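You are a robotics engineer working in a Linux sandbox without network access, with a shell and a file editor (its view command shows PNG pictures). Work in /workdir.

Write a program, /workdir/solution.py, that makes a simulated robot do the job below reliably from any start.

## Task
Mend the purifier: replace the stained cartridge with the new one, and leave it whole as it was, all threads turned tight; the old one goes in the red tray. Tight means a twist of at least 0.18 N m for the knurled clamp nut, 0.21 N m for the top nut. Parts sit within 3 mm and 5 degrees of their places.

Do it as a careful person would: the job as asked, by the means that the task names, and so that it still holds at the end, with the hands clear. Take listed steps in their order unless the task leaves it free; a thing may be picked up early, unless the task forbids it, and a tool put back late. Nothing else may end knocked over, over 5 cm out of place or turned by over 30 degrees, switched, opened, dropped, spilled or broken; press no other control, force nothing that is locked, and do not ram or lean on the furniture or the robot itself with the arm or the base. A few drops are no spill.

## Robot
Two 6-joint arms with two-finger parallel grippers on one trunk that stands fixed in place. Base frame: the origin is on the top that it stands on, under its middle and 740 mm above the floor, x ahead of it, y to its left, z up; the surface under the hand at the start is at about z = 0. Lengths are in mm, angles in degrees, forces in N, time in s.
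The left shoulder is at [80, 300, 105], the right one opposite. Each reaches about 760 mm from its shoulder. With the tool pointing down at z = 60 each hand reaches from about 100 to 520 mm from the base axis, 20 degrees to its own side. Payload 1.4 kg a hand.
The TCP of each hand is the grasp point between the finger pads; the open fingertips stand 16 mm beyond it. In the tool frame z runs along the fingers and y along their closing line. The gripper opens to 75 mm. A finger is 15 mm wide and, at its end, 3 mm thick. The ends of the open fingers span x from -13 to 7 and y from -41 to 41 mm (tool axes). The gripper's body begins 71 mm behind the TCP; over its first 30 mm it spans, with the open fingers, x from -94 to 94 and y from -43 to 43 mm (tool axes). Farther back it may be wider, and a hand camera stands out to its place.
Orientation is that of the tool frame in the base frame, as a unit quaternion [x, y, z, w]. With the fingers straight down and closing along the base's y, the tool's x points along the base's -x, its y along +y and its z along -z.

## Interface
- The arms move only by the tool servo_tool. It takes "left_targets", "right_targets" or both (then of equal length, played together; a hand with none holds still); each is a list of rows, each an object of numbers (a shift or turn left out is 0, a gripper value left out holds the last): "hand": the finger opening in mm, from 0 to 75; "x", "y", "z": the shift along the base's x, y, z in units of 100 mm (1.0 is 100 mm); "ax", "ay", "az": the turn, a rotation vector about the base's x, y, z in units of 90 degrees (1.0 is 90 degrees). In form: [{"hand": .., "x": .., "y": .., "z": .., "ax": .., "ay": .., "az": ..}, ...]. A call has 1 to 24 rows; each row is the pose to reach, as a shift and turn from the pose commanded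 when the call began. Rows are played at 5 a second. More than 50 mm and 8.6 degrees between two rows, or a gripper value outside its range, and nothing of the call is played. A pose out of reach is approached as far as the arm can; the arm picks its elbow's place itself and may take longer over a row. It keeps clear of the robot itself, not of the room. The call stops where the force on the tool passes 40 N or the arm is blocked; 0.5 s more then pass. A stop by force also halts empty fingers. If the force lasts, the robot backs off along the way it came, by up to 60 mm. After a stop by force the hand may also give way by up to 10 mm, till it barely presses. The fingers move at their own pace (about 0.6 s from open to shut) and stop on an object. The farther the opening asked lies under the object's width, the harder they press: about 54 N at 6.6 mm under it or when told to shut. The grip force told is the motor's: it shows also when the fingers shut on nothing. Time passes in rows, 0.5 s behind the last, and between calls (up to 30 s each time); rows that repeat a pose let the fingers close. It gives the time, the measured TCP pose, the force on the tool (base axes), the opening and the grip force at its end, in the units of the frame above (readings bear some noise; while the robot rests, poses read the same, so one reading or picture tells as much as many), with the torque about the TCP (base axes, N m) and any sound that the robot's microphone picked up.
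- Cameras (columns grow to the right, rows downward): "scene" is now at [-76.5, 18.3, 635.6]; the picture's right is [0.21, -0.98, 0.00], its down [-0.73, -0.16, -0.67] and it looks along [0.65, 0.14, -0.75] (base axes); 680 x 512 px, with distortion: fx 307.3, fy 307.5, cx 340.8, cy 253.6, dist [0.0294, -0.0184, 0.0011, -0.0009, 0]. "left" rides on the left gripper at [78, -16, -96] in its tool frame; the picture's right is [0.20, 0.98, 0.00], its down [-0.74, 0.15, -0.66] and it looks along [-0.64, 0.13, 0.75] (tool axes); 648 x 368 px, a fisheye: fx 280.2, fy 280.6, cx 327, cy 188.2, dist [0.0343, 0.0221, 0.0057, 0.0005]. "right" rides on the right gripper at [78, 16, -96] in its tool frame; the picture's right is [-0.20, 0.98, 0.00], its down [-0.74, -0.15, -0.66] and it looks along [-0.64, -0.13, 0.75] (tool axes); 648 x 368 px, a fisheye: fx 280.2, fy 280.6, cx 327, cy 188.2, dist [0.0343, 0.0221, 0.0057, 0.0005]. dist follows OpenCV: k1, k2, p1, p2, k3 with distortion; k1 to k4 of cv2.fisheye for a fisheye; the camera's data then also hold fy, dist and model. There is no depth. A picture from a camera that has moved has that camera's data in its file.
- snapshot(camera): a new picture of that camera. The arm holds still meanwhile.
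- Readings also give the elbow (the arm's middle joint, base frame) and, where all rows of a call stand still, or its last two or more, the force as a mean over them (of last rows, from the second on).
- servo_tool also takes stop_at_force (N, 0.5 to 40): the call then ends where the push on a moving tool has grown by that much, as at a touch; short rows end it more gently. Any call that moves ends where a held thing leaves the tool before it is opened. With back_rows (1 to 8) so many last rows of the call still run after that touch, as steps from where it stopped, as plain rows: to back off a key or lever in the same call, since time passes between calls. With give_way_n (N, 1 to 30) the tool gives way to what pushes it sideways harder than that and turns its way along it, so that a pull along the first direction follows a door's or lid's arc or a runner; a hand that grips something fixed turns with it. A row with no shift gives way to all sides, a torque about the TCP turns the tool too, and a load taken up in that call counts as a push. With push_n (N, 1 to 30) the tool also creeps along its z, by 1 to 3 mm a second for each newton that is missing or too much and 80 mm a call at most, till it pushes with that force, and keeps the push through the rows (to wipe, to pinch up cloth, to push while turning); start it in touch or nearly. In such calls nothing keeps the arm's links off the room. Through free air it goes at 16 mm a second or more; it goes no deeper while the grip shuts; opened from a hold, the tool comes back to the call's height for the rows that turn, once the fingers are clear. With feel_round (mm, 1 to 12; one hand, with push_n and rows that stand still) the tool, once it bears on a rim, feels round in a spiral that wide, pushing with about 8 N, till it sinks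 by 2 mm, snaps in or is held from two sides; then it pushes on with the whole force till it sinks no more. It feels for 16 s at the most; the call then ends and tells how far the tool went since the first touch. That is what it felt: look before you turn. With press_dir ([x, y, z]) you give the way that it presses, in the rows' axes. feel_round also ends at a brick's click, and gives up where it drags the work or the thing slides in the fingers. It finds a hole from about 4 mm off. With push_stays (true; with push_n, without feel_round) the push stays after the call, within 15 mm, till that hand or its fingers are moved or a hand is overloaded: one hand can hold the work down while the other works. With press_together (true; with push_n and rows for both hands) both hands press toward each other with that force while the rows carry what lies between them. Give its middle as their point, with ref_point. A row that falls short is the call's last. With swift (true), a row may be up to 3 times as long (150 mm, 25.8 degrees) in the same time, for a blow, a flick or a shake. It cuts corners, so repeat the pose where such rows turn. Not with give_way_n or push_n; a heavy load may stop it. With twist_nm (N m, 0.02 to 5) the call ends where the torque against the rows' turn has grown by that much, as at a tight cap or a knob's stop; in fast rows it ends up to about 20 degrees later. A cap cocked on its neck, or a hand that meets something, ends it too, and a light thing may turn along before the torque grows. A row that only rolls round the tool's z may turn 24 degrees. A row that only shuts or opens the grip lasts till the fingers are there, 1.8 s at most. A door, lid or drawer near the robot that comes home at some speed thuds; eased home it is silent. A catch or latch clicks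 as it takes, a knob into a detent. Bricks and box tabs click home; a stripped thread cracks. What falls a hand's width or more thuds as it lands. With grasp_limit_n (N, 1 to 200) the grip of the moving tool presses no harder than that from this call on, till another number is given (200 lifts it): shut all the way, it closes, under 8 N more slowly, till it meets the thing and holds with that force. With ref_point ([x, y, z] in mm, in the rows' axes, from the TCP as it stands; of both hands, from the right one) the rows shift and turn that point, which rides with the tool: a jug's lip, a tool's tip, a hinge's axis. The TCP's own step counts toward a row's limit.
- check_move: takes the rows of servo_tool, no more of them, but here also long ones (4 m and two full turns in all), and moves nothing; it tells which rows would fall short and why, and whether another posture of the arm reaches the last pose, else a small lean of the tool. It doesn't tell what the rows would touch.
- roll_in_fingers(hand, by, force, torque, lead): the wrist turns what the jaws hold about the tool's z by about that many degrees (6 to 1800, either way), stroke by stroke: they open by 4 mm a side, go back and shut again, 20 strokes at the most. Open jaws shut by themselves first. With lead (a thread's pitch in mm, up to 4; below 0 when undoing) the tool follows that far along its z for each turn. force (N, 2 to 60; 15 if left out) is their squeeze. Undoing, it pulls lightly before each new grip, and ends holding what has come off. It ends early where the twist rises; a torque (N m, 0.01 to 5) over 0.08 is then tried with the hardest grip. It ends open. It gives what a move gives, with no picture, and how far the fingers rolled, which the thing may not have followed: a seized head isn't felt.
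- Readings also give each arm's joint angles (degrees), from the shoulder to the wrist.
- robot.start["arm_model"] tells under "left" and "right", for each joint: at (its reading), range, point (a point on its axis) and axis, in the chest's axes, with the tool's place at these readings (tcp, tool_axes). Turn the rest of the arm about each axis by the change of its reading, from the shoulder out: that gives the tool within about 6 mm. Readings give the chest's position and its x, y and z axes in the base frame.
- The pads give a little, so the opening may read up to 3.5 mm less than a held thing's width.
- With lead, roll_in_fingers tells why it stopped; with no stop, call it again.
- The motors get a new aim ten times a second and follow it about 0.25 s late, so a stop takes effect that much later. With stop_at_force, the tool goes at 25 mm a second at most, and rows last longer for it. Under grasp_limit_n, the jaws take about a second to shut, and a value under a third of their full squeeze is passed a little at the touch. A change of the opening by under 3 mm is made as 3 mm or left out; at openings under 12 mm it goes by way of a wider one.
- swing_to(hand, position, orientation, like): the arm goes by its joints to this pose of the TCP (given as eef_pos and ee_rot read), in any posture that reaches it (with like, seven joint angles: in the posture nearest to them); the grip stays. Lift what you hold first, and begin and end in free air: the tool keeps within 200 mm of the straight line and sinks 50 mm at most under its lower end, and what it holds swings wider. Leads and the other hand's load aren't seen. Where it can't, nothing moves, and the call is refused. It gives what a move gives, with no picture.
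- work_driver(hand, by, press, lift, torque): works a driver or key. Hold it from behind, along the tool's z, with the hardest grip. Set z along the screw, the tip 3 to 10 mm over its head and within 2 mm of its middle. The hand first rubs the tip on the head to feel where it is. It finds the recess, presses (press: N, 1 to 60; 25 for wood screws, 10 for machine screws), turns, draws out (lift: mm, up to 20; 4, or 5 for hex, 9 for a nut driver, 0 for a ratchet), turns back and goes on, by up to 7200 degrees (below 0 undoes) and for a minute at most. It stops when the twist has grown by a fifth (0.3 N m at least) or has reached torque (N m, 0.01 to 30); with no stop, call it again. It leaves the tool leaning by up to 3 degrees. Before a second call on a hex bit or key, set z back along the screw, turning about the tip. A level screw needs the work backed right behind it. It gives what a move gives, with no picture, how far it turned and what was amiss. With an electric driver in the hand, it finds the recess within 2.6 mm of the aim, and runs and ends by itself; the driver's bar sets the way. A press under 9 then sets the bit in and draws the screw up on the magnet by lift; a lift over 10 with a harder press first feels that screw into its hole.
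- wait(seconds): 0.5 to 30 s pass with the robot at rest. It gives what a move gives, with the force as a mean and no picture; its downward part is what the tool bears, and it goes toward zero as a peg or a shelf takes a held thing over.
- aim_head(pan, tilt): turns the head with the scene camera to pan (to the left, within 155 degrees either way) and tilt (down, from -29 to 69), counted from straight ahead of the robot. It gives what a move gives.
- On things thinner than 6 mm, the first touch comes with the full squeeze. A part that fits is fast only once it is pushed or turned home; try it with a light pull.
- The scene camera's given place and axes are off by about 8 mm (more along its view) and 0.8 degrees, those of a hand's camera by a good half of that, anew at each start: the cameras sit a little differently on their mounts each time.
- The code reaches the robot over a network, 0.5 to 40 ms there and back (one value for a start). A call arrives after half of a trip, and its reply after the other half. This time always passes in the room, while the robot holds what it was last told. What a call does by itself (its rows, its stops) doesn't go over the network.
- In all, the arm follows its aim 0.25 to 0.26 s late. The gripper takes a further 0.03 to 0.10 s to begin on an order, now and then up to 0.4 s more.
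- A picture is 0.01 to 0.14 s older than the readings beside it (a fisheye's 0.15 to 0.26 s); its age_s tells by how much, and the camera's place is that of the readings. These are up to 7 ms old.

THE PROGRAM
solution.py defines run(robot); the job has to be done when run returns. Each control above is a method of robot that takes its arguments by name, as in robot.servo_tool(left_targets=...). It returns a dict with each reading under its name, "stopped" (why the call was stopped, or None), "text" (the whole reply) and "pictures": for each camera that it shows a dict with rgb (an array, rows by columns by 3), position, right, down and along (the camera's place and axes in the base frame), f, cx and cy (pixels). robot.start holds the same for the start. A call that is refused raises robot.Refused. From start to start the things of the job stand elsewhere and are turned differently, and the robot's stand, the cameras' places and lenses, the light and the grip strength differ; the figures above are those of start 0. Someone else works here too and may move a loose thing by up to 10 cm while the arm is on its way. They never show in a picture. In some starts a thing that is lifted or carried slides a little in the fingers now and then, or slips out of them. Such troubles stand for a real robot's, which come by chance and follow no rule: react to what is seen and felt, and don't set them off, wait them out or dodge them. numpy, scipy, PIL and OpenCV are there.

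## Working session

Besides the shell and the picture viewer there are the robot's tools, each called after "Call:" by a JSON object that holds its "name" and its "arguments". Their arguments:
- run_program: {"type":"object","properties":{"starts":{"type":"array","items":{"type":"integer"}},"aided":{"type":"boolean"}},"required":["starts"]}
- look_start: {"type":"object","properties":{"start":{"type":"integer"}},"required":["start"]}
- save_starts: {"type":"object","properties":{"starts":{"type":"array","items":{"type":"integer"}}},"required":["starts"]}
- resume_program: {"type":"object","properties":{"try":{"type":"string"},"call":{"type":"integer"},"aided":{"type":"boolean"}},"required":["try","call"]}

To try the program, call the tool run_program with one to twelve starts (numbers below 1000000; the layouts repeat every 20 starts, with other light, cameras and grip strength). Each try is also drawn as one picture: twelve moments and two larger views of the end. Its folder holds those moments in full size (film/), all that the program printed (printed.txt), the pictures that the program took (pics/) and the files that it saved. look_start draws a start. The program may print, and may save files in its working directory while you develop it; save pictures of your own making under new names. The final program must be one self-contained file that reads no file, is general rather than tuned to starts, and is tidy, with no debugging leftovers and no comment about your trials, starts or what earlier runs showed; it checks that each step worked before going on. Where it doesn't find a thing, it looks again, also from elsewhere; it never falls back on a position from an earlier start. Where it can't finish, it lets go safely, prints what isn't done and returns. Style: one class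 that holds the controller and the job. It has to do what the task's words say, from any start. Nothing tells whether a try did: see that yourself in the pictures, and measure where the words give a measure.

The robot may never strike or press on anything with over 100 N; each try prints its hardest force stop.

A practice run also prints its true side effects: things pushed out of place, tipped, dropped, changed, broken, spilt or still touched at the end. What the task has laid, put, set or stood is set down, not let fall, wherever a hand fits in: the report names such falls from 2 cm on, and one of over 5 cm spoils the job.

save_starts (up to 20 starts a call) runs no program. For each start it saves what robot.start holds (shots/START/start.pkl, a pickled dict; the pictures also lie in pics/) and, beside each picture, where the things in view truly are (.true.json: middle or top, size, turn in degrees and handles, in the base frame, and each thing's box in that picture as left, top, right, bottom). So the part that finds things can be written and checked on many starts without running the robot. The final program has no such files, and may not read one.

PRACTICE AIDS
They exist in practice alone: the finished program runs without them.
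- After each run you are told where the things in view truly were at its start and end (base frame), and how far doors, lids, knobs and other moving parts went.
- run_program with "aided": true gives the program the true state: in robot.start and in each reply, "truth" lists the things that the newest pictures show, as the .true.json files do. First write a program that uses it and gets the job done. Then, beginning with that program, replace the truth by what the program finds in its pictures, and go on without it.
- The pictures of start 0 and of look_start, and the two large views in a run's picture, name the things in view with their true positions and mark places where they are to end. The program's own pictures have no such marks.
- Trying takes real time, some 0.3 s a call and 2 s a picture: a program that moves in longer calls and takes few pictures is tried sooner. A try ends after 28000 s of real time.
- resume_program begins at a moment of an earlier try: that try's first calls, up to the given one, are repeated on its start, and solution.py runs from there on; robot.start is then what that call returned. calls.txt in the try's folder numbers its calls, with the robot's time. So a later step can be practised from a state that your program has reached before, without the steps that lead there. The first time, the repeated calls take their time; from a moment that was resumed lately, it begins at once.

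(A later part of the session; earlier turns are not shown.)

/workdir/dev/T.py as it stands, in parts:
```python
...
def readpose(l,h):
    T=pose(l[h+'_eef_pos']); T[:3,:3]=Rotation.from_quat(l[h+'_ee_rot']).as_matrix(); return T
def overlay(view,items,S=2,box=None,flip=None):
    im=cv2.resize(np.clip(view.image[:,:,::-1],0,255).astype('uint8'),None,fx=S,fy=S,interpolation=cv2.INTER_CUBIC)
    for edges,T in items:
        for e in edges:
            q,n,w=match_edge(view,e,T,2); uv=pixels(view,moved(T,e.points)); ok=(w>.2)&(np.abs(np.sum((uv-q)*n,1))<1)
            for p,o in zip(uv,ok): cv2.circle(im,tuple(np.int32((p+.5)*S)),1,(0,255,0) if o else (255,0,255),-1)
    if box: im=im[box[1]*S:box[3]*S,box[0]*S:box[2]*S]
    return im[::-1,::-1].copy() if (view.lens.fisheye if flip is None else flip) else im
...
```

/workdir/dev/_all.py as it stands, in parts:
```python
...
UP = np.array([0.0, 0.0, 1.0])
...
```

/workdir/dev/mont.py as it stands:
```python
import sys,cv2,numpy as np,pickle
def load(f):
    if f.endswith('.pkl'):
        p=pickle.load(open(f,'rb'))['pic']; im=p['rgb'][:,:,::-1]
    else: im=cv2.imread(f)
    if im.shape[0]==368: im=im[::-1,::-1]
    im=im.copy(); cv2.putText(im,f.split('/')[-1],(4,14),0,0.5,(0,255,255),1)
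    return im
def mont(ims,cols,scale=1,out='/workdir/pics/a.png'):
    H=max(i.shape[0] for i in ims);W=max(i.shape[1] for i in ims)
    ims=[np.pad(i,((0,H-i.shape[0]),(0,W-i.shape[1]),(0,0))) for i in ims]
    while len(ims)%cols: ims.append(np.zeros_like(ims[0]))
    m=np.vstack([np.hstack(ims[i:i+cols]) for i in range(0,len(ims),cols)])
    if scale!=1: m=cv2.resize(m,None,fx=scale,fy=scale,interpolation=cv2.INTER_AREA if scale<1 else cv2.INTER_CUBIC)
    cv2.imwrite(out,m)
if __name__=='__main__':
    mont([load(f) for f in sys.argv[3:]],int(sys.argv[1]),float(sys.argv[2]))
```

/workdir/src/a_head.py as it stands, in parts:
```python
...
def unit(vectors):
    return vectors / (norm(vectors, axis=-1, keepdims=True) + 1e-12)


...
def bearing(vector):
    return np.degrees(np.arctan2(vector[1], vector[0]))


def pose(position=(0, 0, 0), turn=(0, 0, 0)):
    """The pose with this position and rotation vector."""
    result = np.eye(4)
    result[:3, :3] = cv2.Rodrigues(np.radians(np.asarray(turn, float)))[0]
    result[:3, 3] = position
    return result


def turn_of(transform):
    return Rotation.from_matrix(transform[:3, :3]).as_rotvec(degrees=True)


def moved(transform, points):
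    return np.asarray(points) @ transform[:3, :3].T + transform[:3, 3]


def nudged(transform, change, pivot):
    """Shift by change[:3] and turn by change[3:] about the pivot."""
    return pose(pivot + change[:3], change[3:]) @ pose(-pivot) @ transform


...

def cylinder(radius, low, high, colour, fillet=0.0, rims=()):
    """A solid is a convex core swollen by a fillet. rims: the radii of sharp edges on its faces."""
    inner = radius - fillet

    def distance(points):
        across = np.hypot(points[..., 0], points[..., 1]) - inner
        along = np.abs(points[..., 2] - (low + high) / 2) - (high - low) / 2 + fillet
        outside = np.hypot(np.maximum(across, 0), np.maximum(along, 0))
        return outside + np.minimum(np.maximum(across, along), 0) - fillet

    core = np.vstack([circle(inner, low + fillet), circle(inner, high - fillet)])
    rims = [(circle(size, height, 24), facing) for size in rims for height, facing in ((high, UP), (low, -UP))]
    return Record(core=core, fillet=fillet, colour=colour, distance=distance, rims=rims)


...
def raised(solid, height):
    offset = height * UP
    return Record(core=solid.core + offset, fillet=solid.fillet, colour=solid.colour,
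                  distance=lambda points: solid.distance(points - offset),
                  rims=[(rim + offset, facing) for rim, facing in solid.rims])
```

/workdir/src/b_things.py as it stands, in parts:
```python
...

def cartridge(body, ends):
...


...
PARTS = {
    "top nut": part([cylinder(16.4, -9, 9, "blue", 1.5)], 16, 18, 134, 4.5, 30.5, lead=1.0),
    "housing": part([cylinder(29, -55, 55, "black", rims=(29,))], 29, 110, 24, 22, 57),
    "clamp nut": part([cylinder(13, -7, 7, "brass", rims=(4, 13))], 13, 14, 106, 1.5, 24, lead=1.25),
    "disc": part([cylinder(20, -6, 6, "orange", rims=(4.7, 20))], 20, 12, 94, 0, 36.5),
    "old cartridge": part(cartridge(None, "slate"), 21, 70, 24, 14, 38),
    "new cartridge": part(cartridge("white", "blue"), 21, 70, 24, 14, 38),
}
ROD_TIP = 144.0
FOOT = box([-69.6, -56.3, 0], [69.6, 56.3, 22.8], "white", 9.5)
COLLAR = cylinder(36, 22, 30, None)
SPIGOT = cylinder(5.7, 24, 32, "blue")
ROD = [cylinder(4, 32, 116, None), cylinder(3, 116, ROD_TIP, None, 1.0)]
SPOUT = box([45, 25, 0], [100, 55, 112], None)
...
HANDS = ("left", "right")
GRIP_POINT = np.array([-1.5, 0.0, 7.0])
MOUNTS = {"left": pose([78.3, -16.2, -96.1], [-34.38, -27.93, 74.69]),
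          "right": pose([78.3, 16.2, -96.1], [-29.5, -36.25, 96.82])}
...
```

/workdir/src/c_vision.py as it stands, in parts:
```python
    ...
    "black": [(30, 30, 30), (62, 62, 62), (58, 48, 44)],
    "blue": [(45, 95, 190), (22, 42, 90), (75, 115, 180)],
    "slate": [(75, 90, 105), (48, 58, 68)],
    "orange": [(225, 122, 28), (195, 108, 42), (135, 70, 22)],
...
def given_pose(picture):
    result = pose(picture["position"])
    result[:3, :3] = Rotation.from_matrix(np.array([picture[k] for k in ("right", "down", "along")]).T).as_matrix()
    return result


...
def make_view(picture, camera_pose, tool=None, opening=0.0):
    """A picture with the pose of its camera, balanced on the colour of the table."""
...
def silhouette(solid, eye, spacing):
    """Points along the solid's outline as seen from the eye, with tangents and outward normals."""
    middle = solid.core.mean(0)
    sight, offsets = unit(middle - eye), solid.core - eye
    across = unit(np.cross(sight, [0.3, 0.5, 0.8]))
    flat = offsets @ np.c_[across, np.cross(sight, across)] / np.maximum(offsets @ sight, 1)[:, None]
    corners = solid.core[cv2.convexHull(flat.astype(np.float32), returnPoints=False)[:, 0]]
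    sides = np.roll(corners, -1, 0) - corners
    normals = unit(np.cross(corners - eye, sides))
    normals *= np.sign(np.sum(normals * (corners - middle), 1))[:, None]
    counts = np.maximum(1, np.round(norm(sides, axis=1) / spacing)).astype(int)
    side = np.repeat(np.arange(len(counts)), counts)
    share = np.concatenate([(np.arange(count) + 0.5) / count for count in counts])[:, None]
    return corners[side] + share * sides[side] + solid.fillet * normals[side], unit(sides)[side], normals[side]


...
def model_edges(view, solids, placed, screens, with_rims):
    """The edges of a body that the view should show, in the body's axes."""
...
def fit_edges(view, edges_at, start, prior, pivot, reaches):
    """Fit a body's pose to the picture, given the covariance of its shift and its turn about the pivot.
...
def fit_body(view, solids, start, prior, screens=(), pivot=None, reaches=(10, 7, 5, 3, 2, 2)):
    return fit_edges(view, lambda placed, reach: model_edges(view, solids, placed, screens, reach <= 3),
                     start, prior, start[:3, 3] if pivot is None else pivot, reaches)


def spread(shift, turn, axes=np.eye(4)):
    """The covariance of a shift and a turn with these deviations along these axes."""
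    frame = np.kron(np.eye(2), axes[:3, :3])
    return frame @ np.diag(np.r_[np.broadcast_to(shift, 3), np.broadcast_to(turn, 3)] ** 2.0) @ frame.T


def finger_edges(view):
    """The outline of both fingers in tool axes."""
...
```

View /workdir/pics/a.png

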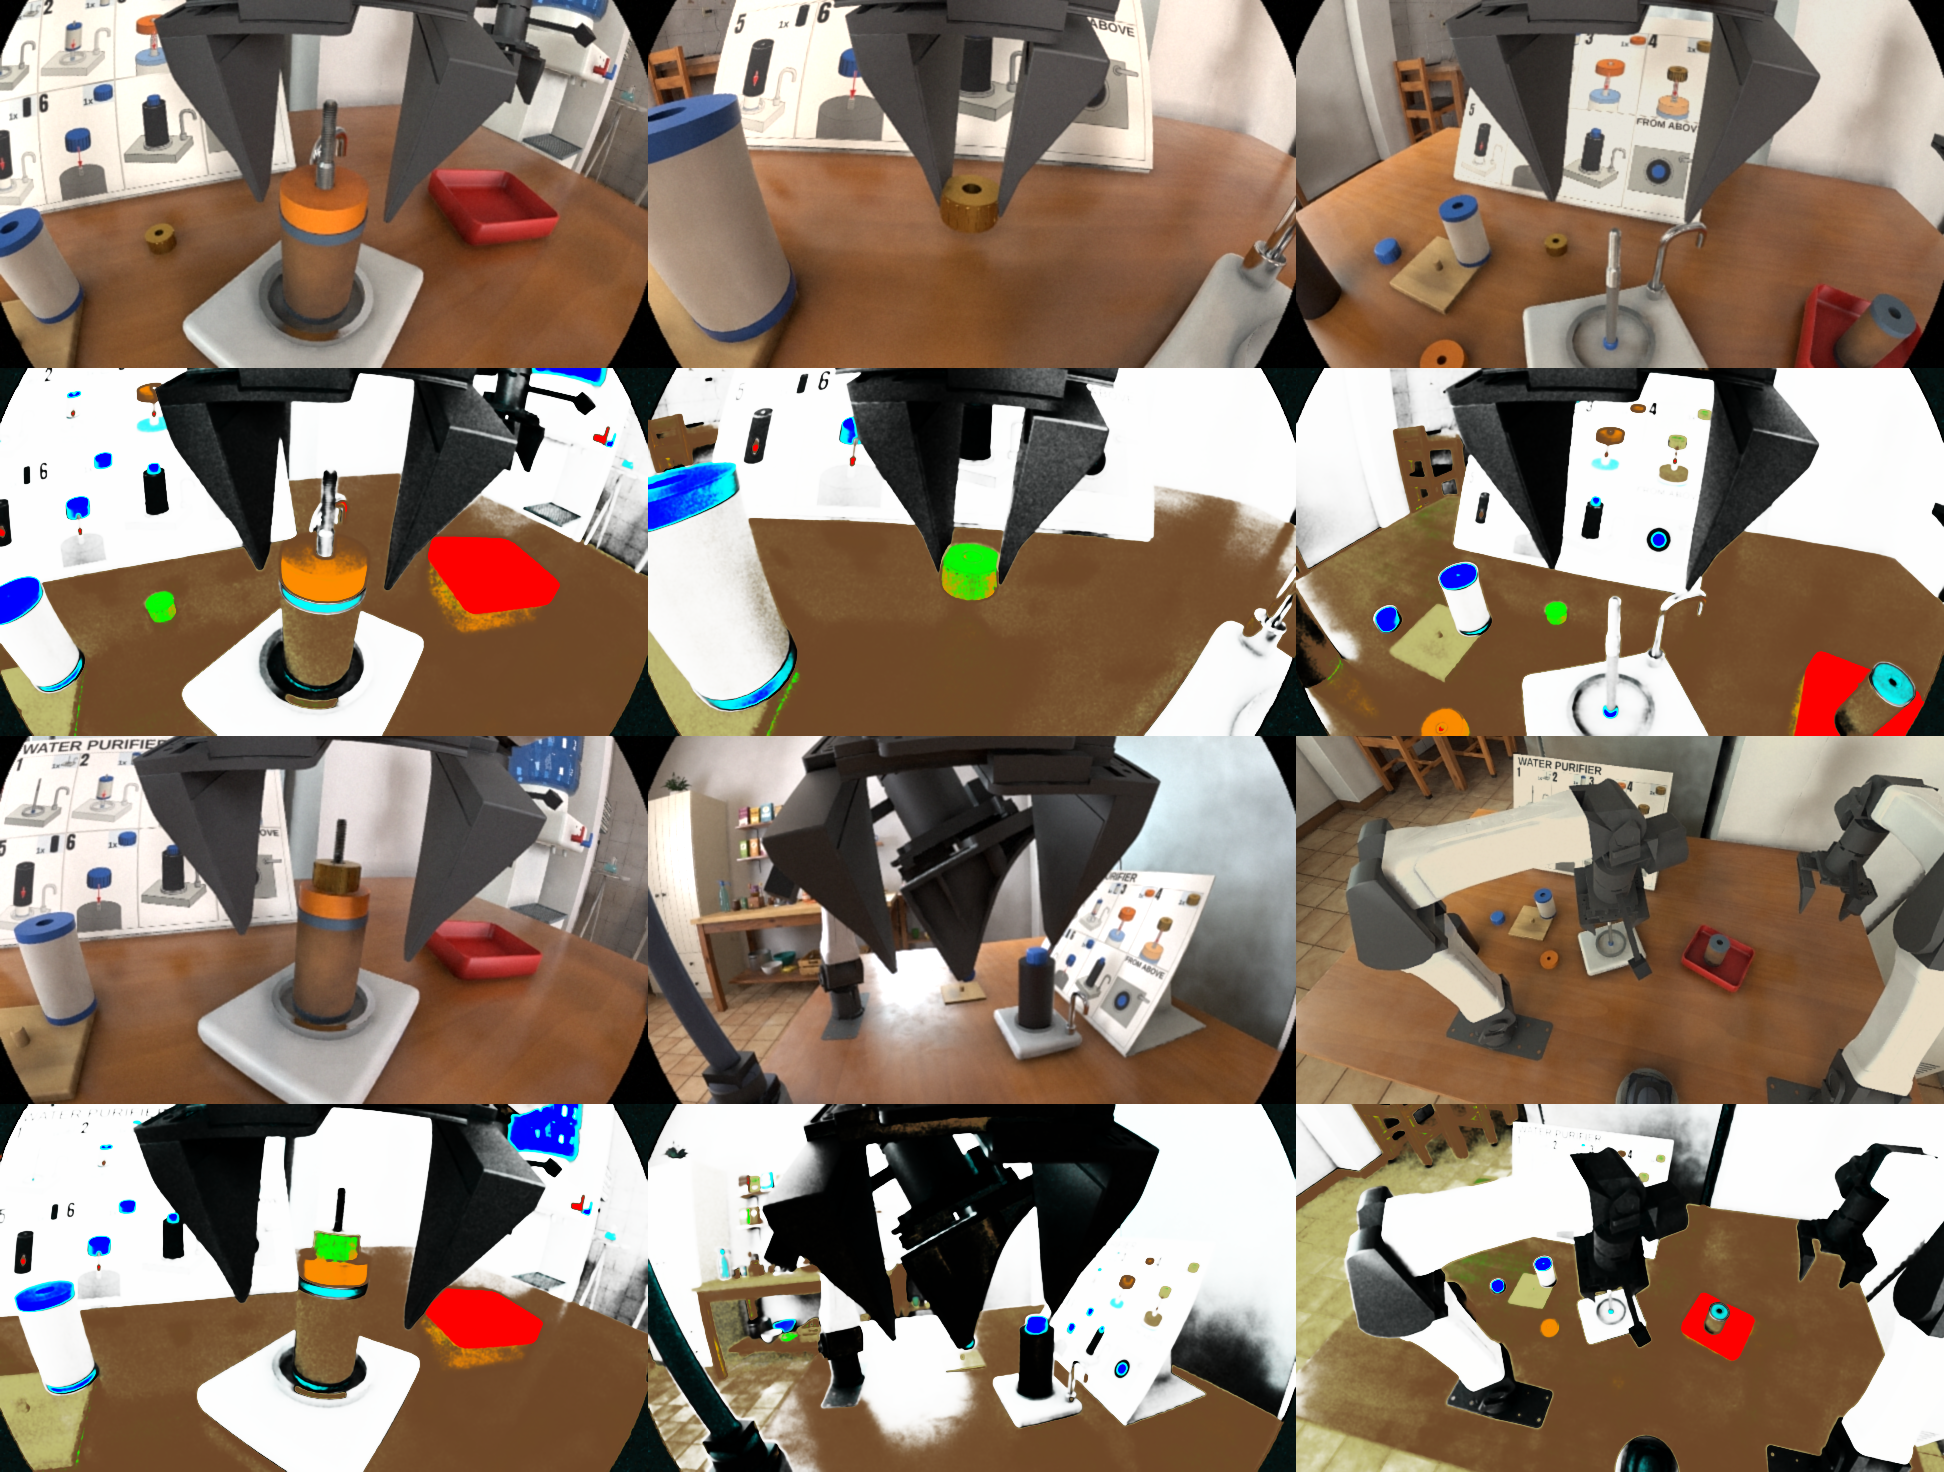

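```bash
cd /workdir/src; python - <<'E'
s=open('c_vision.py').read()
s=s.replace('''(75, 115, 180)],
    "slate": [(75, 90, 105), (48, 58, 68)],''','''(75, 115, 180), (75, 90, 108), (48, 58, 72)],''')
open('c_vision.py','w').write(s)
s=open('b_things.py').read()
s=s.replace('''def cartridge(body, ends):
    return [cylinder(21, 29, 35, ends, rims=(6.5, 21)), cylinder(19.5, -29, 29, body),
            cylinder(21, -35, -29, ends, rims=(6.5, 21))]''','''def cartridge(colour):
    return [cylinder(21, 29, 35, "blue", rims=(6.5, 21)), cylinder(20, -29, 29, colour),
            cylinder(21, -35, -29, "blue", rims=(6.5, 21))]''').replace('cartridge(None, "slate")','cartridge("table")').replace('cartridge("white", "blue")','cartridge("white")')
open('b_things.py','w').write(s)
E
cat > e_arm.py <<'E'

# ---------------------------------------------------------------- the arms

JOINTS = [0, 1, 3, 4, 5, 6]
# An arm's error is a sum of joint offsets, sag of four joints, an offset of the tool, an offset
# of the base, and play that holds only near the present posture. These are their deviations.
PLAY = np.array([0.8, 0.8, 0.8, 0.3, 0.3, 0.3])
ERROR_SPREAD = np.r_[0.7, 0.7, 0.7, 1.5, 1.5, 2.5, [0.6] * 4, [1.5] * 3, [0.4] * 3, 8, 8, 2, 1.5, PLAY]


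def make_arm(start, hand):
    model, chest = start["arm_model"][hand], np.array(start["chest position"])
    tool = pose(np.array(model["tcp"]) + chest)
    tool[:3, :3] = Rotation.from_matrix(np.array(model["tool_axes"]).T).as_matrix()
    points = np.array(model["point"])[JOINTS] + chest
    return Record(rest=np.array(model["at"])[JOINTS], limits=np.array(model["range"])[JOINTS], tool=tool,
                  points=points, axes=unit(np.array(model["axis"])[JOINTS]), base=points[0] * [1, 1, 0],
                  error=np.zeros(len(ERROR_SPREAD)), doubt=np.diag(ERROR_SPREAD ** 2))


def forward(arm, joints):
    """The tool's pose at these joint angles, with a point on each joint's axis and that axis."""
    chain, points, axes = np.eye(4), np.empty((6, 3)), np.empty((6, 3))
    for k, (point, axis, angle) in enumerate(zip(arm.points, arm.axes, joints - arm.rest)):
        points[k], axes[k] = chain[:3, :3] @ point + chain[:3, 3], chain[:3, :3] @ axis
        step = pose(point, axis * angle)
        step[:3, 3] -= step[:3, :3] @ point
        chain = chain @ step
    return chain @ arm.tool, points, axes


def joint_slopes(tool, points, axes):
    return np.vstack([np.radians(np.cross(axes, tool[:3, 3] - points)).T, axes.T])


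def solve_joints(arm, target, guess=None, margin=2.0):
    """Joint angles that put the tool at the target within the joints' limits, or None."""
    joints = np.array(arm.rest if guess is None else guess, float)
    if guess is None:
        joints[0] = -bearing(target[:3, 3] - arm.base)
    weights = np.array([1, 1, 1, 3.5, 3.5, 3.5])
    for _ in range(30):
        tool, points, axes = forward(arm, joints)
        turn = np.degrees(cv2.Rodrigues(target[:3, :3] @ tool[:3, :3].T)[0][:, 0])
        miss = weights * np.r_[target[:3, 3] - tool[:3, 3], turn]
        if norm(miss) < 0.05:
            return joints if np.all((joints > arm.limits[:, 0] + margin) & (joints < arm.limits[:, 1] - margin)) else None
        slopes = weights[:, None] * joint_slopes(tool, points, axes)
        step = np.linalg.solve(slopes.T @ slopes + 0.01 * np.eye(6), slopes.T @ miss)
        joints += step * min(1, 30 / np.abs(step).max())
    return None


def error_slopes(arm, joints):
    """How each term of the arm's error shifts and turns the tool at these joint angles."""
    tool, points, axes = forward(arm, joints)
    slopes = joint_slopes(tool, points, axes)
    load = -np.cross(axes, moved(tool, [0, 0, -100]) - points)[:, 2] / [1, 300, 300, 100, 100, 1]
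    return np.c_[slopes, (slopes * load)[:, 1:5], np.kron(np.eye(2), tool[:3, :3]), np.eye(6)[:, :3],
                 np.r_[np.radians(np.cross(UP, tool[:3, 3] - [280, 0, 0])), UP], np.eye(6)]


def fade_play(arm, travelled):
    """The play found in one posture says less the farther the joints have turned since."""
    kept = np.ones(len(arm.error))
    kept[-6:] = np.exp(-travelled / 40)
    arm.error = arm.error * kept
    arm.doubt = arm.doubt * np.outer(kept, kept) + np.diag((1 - kept ** 2) * ERROR_SPREAD ** 2)


def learn_error(arm, slopes, change, covariance):
    """A Kalman update from a fit that moved the tool by this change and left this covariance."""
    before = slopes @ arm.doubt @ slopes.T
    gain = arm.doubt @ slopes.T @ inv(before)
    arm.error = arm.error + gain @ change
    arm.doubt = arm.doubt - gain @ (before - covariance) @ gain.T

E
cd ../dev; cat > t2.py <<'E'
from T import *
st=pickle.load(open('../shots/0/start.pkl','rb')); h='left'
def calib(pic,opening,h):
    v=make_view(pic,given_pose(pic)); v.pose=MOUNTS[h]; v.tool=np.eye(4); v.opening=opening
    ed=finger_edges(v)
    f=fit_edges(v,lambda T,r:ed,np.eye(4),spread([2.5,2.5,6],.3,MOUNTS[h]),MOUNTS[h][:3,3],(24,16,12,8,5,3,2,2))
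    return inv(f.pose)@MOUNTS[h],f
if __name__=='__main__':
    V,M=pickle.load(open('fing.pkl','rb'))
    for s in range(20):
        d=pickle.load(open(f'../shots/{s}/start.pkl','rb'))
        for hh in HANDS:
            m,f=calib(d['pictures'][hh],75,hh); e=np.r_[m[:3,3]-MOUNTS[hh][:3,3],turn_of(m@inv(MOUNTS[hh]))]-M[(s,hh)]
            if s<2 or norm(e[:3])>.8 or f.support<.8: print(s,hh,e,round(f.support,2),np.sqrt(np.diag(f.covariance)))
    mount,f=calib(st['pictures'][h],75,h)
    arm=make_arm(st,h); P=pose([282,131,0],[0,0,-60]); q0=None; ims=[]
    files=[(f'004_start0/v{k}',5) for k in range(11)]+[(f'009_start0/g{k}',2) for k in range(4)]+[(f'010_start0/{k}',1) for k in ('h0','h1','h2','h3')]+[(f'010_start0/k{k}',0) for k in range(19)]
    for fn,n in files:
        d=pickle.load(open(f'../runs/{fn}.pkl','rb')); l=d['last']; q=np.array(l[h+'_joint angles'])[JOINTS]
        if q0 is not None: fade_play(arm,norm(q-q0))
        q0=q; H=error_slopes(arm,q); R=readpose(l,h); tool=nudged(R,H@arm.error,R[:3,3])
        t=time.time(); v=make_view(d['pic'],tool@mount,tool,l[h+'_gripper_width'])
        names=['old cartridge','disc','clamp nut','housing','top nut'][:n]
        solids=[FOOT,COLLAR,SPIGOT,*ROD]+[raised(s,PARTS[k].seat+PARTS[k].height/2) for k in names for s in PARTS[k].solids]
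        f=fit_body(v,solids,P,H@arm.doubt@H.T,[(P,[SPOUT])],tool[:3,3],(24,16,10,7,5,3,2,2) if fn.endswith('v0') else (10,7,5,3,2,2))
        learn_error(arm,H,-f.change,f.covariance)
        print(fn[-4:],-f.change,np.sqrt(np.diag(f.covariance)),round(f.support,2),f.count,round(time.time()-t,2))
        if fn[-3:] in ('/v0','/g2','/h1','/k0','/k3','k11','k14','k17'): ims.append(overlay(v,[(model_edges(v,solids,f.pose,[(P,[SPOUT])],True),f.pose)],2,(200,0,450,300)))
    print(arm.error); mont(ims,4)
E
python t2.py
```

```text
0 left [-0.19 -0.96  0.42 -0.19 -0.05 -0.36] 0.98 [0.29 0.58 0.34 0.15 0.18 0.21]
0 right [-0.34  0.23 -0.16  0.01  0.2   0.14] 0.98 [0.31 0.57 0.34 0.15 0.18 0.21]
1 left [-0.15  0.29 -0.53 -0.    0.31  0.19] 0.8 [0.31 0.61 0.41 0.16 0.19 0.23]
1 right [ 0.01  0.06 -0.12 -0.07  0.03  0.1 ] 1.0 [0.29 0.57 0.33 0.15 0.17 0.21]
16 left [ 11.18  -9.22 -14.38  -0.42  -0.5   -0.08] 0.96 [0.34 0.54 0.36 0.14 0.19 0.21]
0/v0 [-1.31  1.05 -0.61  1.37  0.97 -2.72] [0.64 0.51 0.39 0.14 0.14 0.33] 0.92 205 0.71
0/v1 [ 1.83  0.15 -0.49  0.07  0.05 -0.14] [0.32 0.27 0.36 0.12 0.14 0.39] 0.99 138 0.52
0/v2 [ 0.97  1.31 -0.81  0.1  -0.01 -0.1 ] [0.23 0.18 0.22 0.1  0.1  0.28] 0.88 173 0.5
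0/v3 [-0.01  0.67 -0.27 -0.38  0.35 -0.06] [0.3  0.13 0.24 0.08 0.14 0.32] 0.87 166 0.52
0/v4 [ 0.2  -0.75 -0.17  0.16 -0.25 -0.05] [0.18 0.33 0.23 0.23 0.14 0.34] 0.92 162 0.51
0/v5 [ 0.75  0.53 -0.13 -0.04 -0.04 -0.04] [0.23 0.19 0.22 0.1  0.1  0.26] 0.92 175 0.51
0/v6 [0.16 0.   1.04 0.13 0.32 0.18] [0.21 0.18 0.27 0.11 0.1  0.2 ] 0.75 211 0.51
0/v7 [ 0.05  0.13 -1.04  0.22 -0.02  0.01] [0.3  0.24 0.18 0.22 0.24 0.35] 0.93 115 0.48
0/v8 [-1.45  0.27  0.11 -0.18 -0.01 -0.32] [0.28 0.27 0.17 0.1  0.12 0.17] 0.89 286 0.54
0/v9 [-0.96  1.24 -0.85 -0.02 -0.12 -0.15] [0.23 0.25 0.25 0.11 0.12 0.14] 0.85 294 0.54
/v10 [-0.42  0.09  0.68  0.05  0.02  0.09] [0.4  0.33 0.24 0.11 0.11 0.2 ] 0.92 218 0.52
0/g0 [ 1.46 -0.54  0.07 -0.2   0.14 -0.03] [0.17 0.12 0.15 0.07 0.08 0.14] 0.6 273 0.39
0/g1 [ 2.22  0.68 -0.98 -0.42 -0.37 -0.22] [0.18 0.21 0.2  0.09 0.1  0.22] 0.63 253 0.4
0/g2 [ 0.59  0.31 -1.04 -0.09  0.04  0.82] [0.21 0.14 0.2  0.08 0.09 0.19] 0.59 246 0.4
0/g3 [ 0.31  0.61  0.1  -0.01 -0.27 -0.41] [0.23 0.18 0.28 0.09 0.09 0.19] 0.64 246 0.4
0/h0 [-0.5   0.05  0.37 -0.2   0.06 -0.45] [0.17 0.11 0.12 0.07 0.09 0.13] 0.63 284 0.36
0/h1 [ 0.05  0.08 -0.03  0.04 -0.03 -0.07] [0.14 0.09 0.09 0.05 0.07 0.1 ] 0.63 276 0.35
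0/h2 [ 0.33  0.17 -0.27  0.07 -0.11 -0.06] [0.17 0.12 0.15 0.07 0.08 0.12] 0.62 264 0.36
0/h3 [-0.48 -0.64 -0.06 -0.05 -0.12 -0.1 ] [0.25 0.18 0.3  0.09 0.1  0.16] 0.67 236 0.37
0/k0 [ 0.29 -0.18  0.87 -0.12 -0.13 -0.19] [0.27 0.19 0.27 0.07 0.08 0.15] 0.69 209 0.27
0/k1 [ 0.49  0.82  0.39  0.1   0.29 -0.09] [0.4  0.15 0.33 0.07 0.11 0.22] 0.88 274 0.29
0/k2 [-0.81 -1.25 -0.55  0.04  0.02 -0.26] [0.33 0.37 0.38 0.1  0.09 0.21] 0.82 251 0.28
0/k3 [ 0.54 -0.74  0.49 -0.13 -0.07 -0.06] [0.39 0.16 0.34 0.07 0.11 0.21] 0.84 259 0.28
0/k4 [ 0.97 -0.26  1.75  0.26  0.42 -0.08] [0.37 0.23 0.35 0.08 0.1  0.19] 0.81 252 0.28
0/k5 [ 0.54 -0.68  0.36  0.02 -0.35 -0.18] [0.19 0.38 0.35 0.11 0.08 0.22] 0.83 242 0.28
0/k6 [-0.08 -0.97  0.85  0.1  -0.46 -0.16] [0.2  0.4  0.4  0.1  0.07 0.2 ] 0.83 241 0.29
0/k7 [ 0.97  0.34  0.1   0.02 -0.02 -0.17] [0.19 0.36 0.34 0.1  0.08 0.22] 0.85 247 0.29
0/k8 [ 0.47 -0.2   1.31  0.08  0.44  0.06] [0.36 0.23 0.35 0.08 0.09 0.19] 0.84 261 0.28
0/k9 [ 0.98  0.39  0.1  -0.1   0.08 -0.08] [0.3  0.21 0.35 0.08 0.1  0.16] 0.71 255 0.29
/k10 [ 0.79 -0.44  1.51  0.25  0.37  0.01] [0.35 0.23 0.34 0.08 0.09 0.18] 0.77 235 0.28
/k11 [-1.05  0.33 -1.45 -0.22 -0.15 -0.16] [0.24 0.15 0.16 0.07 0.09 0.14] 0.77 302 0.29
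/k12 [ 0.88  1.34 -1.   -0.01 -0.27 -0.02] [0.15 0.1  0.09 0.07 0.1  0.11] 0.77 326 0.29
/k13 [-0.25 -0.62  0.66 -0.07  0.14 -0.06] [0.21 0.13 0.14 0.06 0.09 0.13] 0.82 325 0.28
/k14 [-0.72  0.67  0.25 -0.12 -0.42 -0.32] [0.28 0.24 0.16 0.09 0.12 0.16] 0.77 302 0.29
/k15 [-0.24 -0.5   1.56  0.25  0.32  0.01] [0.49 0.41 0.36 0.1  0.11 0.2 ] 0.81 234 0.28
/k16 [-0.93  2.32 -0.61  0.01 -0.04 -0.08] [0.35 0.36 0.31 0.12 0.13 0.16] 0.76 258 0.29
/k17 [ 1.32  0.24  0.84 -0.44 -0.22 -0.22] [0.19 0.33 0.18 0.13 0.07 0.15] 0.81 325 0.29
/k18 [-1.36 -0.37 -0.5   0.39 -0.13 -0.22] [0.32 0.27 0.22 0.1  0.13 0.16] 0.77 309 0.29
[-0.17  0.12 -0.26  0.35 -1.05 -3.58  0.23  0.76 -0.01  0.32 -0.91 -0.04 -0.64  0.11  0.66  0.09  2.64  0.27  1.07  0.28 -1.03 -0.29 -0.46  0.32 -0.1  -0.2 ]
```

View /workdir/pics/a.png

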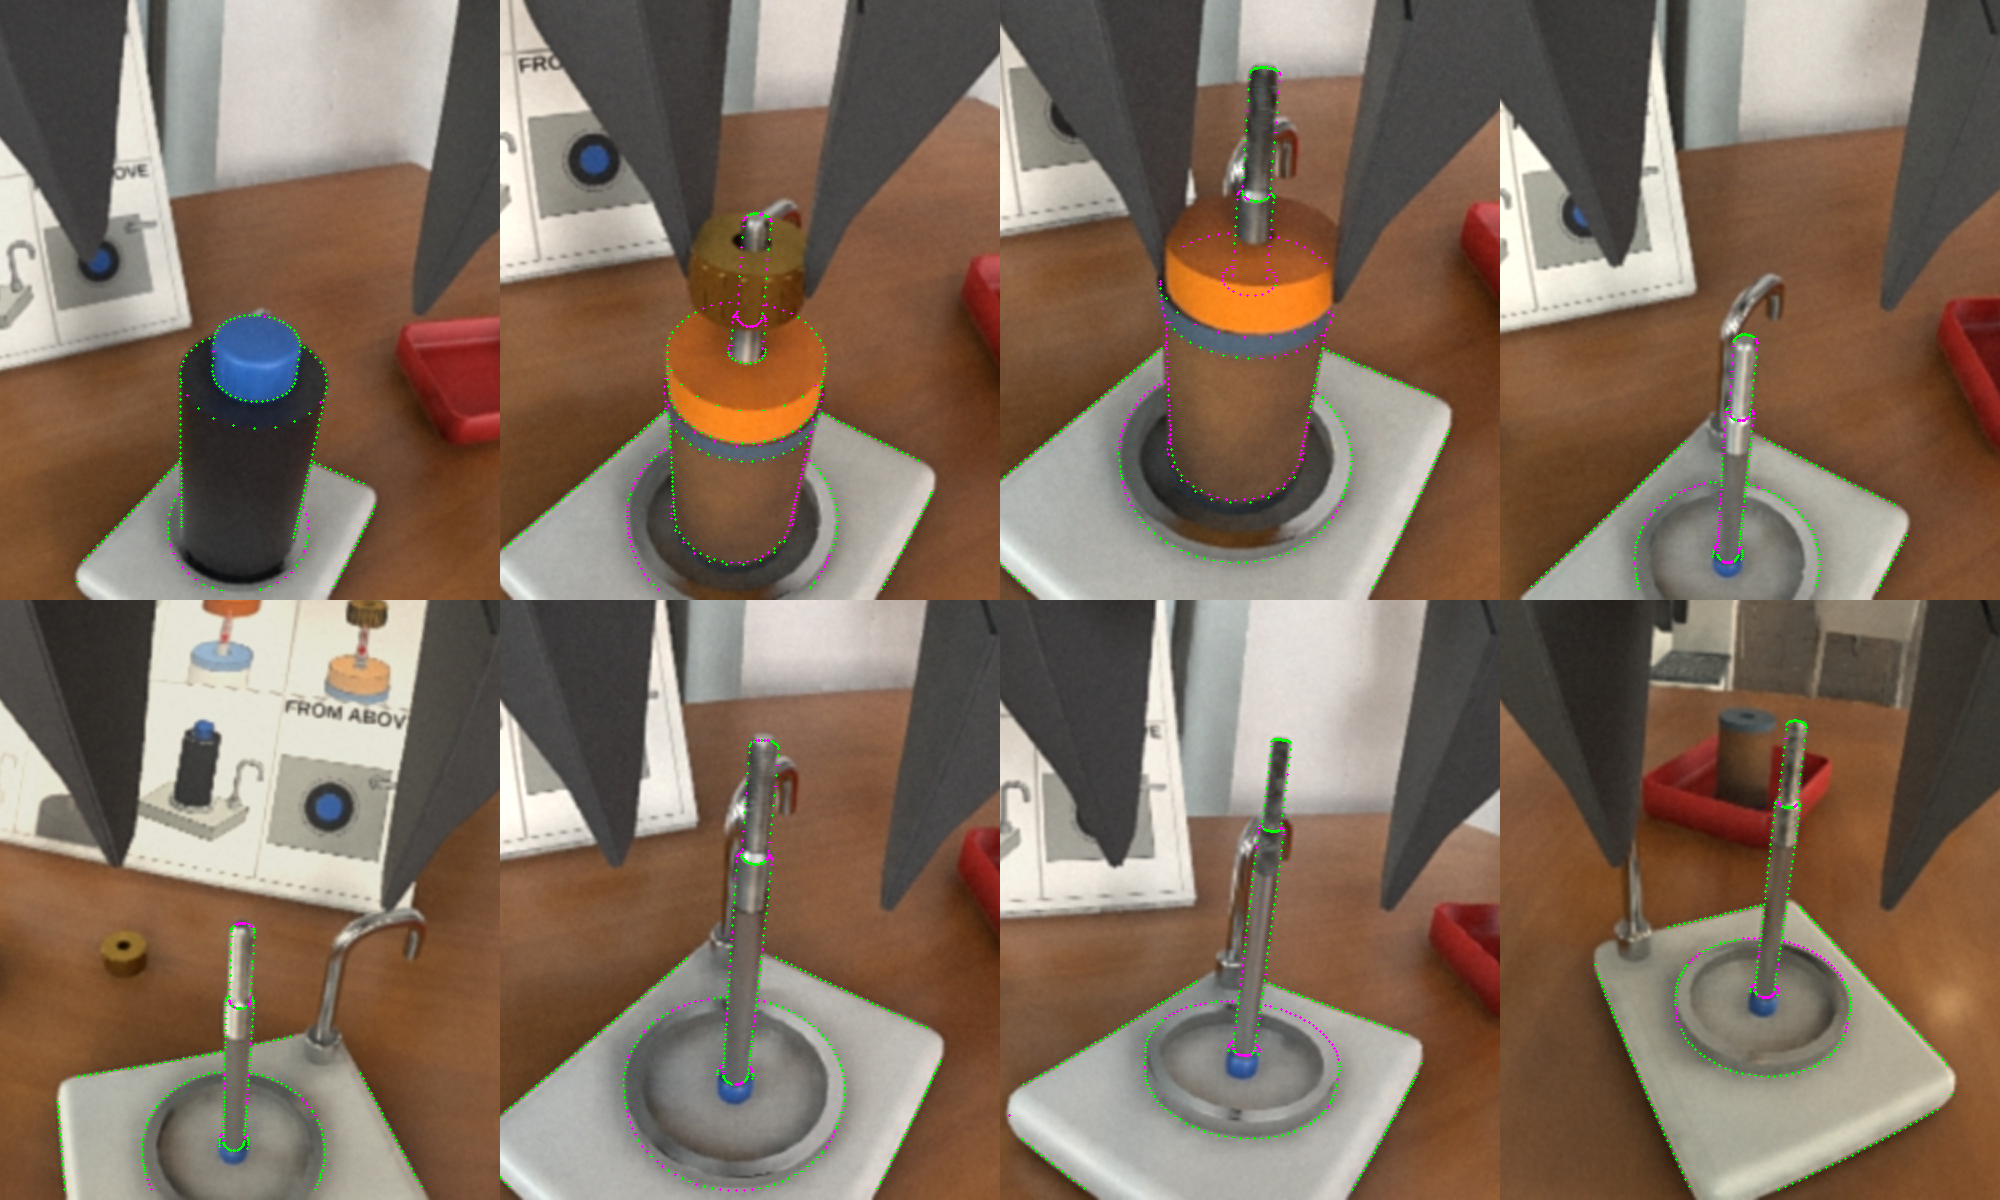

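```bash
cd /workdir/src; python - <<'E'
s=open('c_vision.py').read()
s=s.replace('''    counts = np.maximum(1, np.round(norm(sides, axis=1) / spacing)).astype(int)
    side = np.repeat(np.arange(len(counts)), counts)
    share = np.concatenate([(np.arange(count) + 0.5) / count for count in counts])[:, None]
''','''    lengths = np.r_[0, np.cumsum(norm(sides, axis=1))]
    place = np.interp(np.arange(spacing / 2, lengths[-1], spacing), lengths, np.arange(len(lengths)))
    side, share = place.astype(int), place[:, None] % 1
''')
open('c_vision.py','w').write(s)
s=open('a_head.py').read()
s=s.replace('fillet=0.0, rims=()):','fillet=0.0, rims=(), bore=-np.inf):').replace('''        across = np.hypot(points[..., 0], points[..., 1]) - inner
''','''        off_axis = np.hypot(points[..., 0], points[..., 1])
        across = np.maximum(off_axis - inner, bore - off_axis)
''')
open('a_head.py','w').write(s)
s=open('b_things.py').read()
s=s.replace('COLLAR = cylinder(36, 22, 30, None)','COLLAR = cylinder(36, 22, 30, None, bore=31)').replace('cylinder(5.7, 24, 32, "blue")','cylinder(5.7, 24, 32, "blue", 1.5)')
s=s.replace('ROD = [cylinder(4, 32, 116, None), cylinder(3, 116, ROD_TIP, None, 1.0)]','ROD = [cylinder(4, 30, 117, None, 1.0), cylinder(3, 114, ROD_TIP, None, 1.5)]')
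open('b_things.py','w').write(s)
E
cd ../dev; cat > t3.py <<'E'
from T import *
from t2 import calib
st=pickle.load(open('../shots/0/start.pkl','rb')); h='left'
mount,f=calib(st['pictures'][h],75,h)
ims=[]
d=pickle.load(open(f'../shots/16/start.pkl','rb')); m,f=calib(d['pictures'][h],75,h); print(m[:3,3]-MOUNTS[h][:3,3])
for fn,name in (('010_start0/h2','disc'),('010_start0/h3','disc'),('010_start0/pd0','disc'),('010_start0/i2','old cartridge'),('010_start0/i3','old cartridge'),('010_start0/pc0','old cartridge'),('010_start0/pn0','clamp nut'),('009_start0/g3','clamp nut'),('009_start0/g1','clamp nut'),('008_start0/c1','top nut'),('008_start0/c2','top nut'),('008_start0/c7','housing'),('008_start0/c8','housing'),('008_start0/c9','housing')):
    d=pickle.load(open(f'../runs/{fn}.pkl','rb')); l=d['last']; R=readpose(l,h); tool=R@pose(turn=[.8,1.3,2.8])
    v=make_view(d['pic'],tool@mount,tool,l[h+'_gripper_width']); p=PARTS[name]
    T0=pose(moved(tool,GRIP_POINT)-UP*(p.height/2-p.grip))
    t=time.time(); f=fit_body(v,p.solids,T0,spread([4,1,4],[1,5,1],tool),pivot=moved(tool,GRIP_POINT))
    print(fn,name,l[h+'_gripper_width'],(f.pose[:3,3]-T0[:3,3])@tool[:3,:3],f.change[3:]@tool[:3,:3],np.sqrt(np.diag(f.covariance)),round(f.support,2),f.count,round(time.time()-t,2))
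    ims.append(overlay(v,[(model_edges(v,p.solids,f.pose,[],True),f.pose)],2,(255,40,395,300)))
mont(ims,7)
E
python t3.py
```

```text
[ 0.48 -6.94  5.2 ]
010_start0/h2 disc 36.2 [-0.22 -0.23 -2.08] [ 0.36  0.8  -0.13] [0.57 0.29 0.49 0.7  0.68 0.99] 0.7 57 0.03
010_start0/h3 disc 36.2 [-0.34 -0.14 -2.06] [ 0.14  0.53 -0.08] [0.53 0.28 0.47 0.67 0.75 0.99] 0.67 55 0.03
010_start0/pd0 disc 36.2 [-0.55 -0.19 -1.87] [ 0.42 -0.07 -0.16] [0.57 0.12 0.41 0.6  0.55 0.99] 0.9 72 0.02
010_start0/i2 old cartridge 38.2 [ 0.03 -0.03 -2.42] [0.04 0.5  0.28] [0.25 0.15 0.22 0.16 0.19 0.98] 0.71 142 0.05
010_start0/i3 old cartridge 38.2 [-0.2   0.14 -2.15] [-0.03  0.26  0.2 ] [0.21 0.13 0.17 0.17 0.17 0.98] 0.68 135 0.05
010_start0/pc0 old cartridge 38.2 [ 0.05 -0.35 -3.27] [ 0.03 -4.18  0.09] [0.24 0.27 0.16 0.23 0.19 0.99] 0.58 117 0.05
010_start0/pn0 clamp nut 23.2 [ 3.96 -0.08 -2.5 ] [-0.54  0.79  0.17] [0.62 0.11 0.42 0.64 0.64 1.  ] 0.97 66 0.02
009_start0/g3 clamp nut 23.2 [ 4.1  -0.05 -2.6 ] [-0.56  1.59  0.19] [0.55 0.33 0.44 0.71 0.66 1.  ] 0.97 66 0.02
009_start0/g1 clamp nut 23.2 [ 3.68 -0.14 -2.02] [-0.3   0.68  0.13] [0.44 0.56 0.48 0.71 0.71 1.  ] 0.78 53 0.02
008_start0/c1 top nut 30.5 [1.25 0.15 0.76] [-0.24 -0.38  0.1 ] [0.64 0.36 0.61 1.06 1.27 1.  ] 1.0 39 0.02
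008_start0/c2 top nut 30.5 [0.93 0.18 0.94] [ 0.15 -1.15 -0.06] [0.55 0.44 0.56 0.97 1.23 1.  ] 1.0 39 0.02
008_start0/c7 housing 57.0 [-0.71 -0.06 -4.32] [ 0.82  2.65 -0.19] [0.43 0.2  0.14 0.22 0.39 0.99] 0.51 92 0.03
008_start0/c8 housing 57.0 [-1.51 -0.1  -3.05] [ 0.05  0.1  -0.44] [0.13 0.19 0.1  0.14 0.12 0.96] 0.91 164 0.03
008_start0/c9 housing 75.0 [-1.56 -0.98 -2.38] [-0.8   0.04  0.97] [0.11 0.16 0.09 0.13 0.11 0.91] 0.8 168 0.03
```

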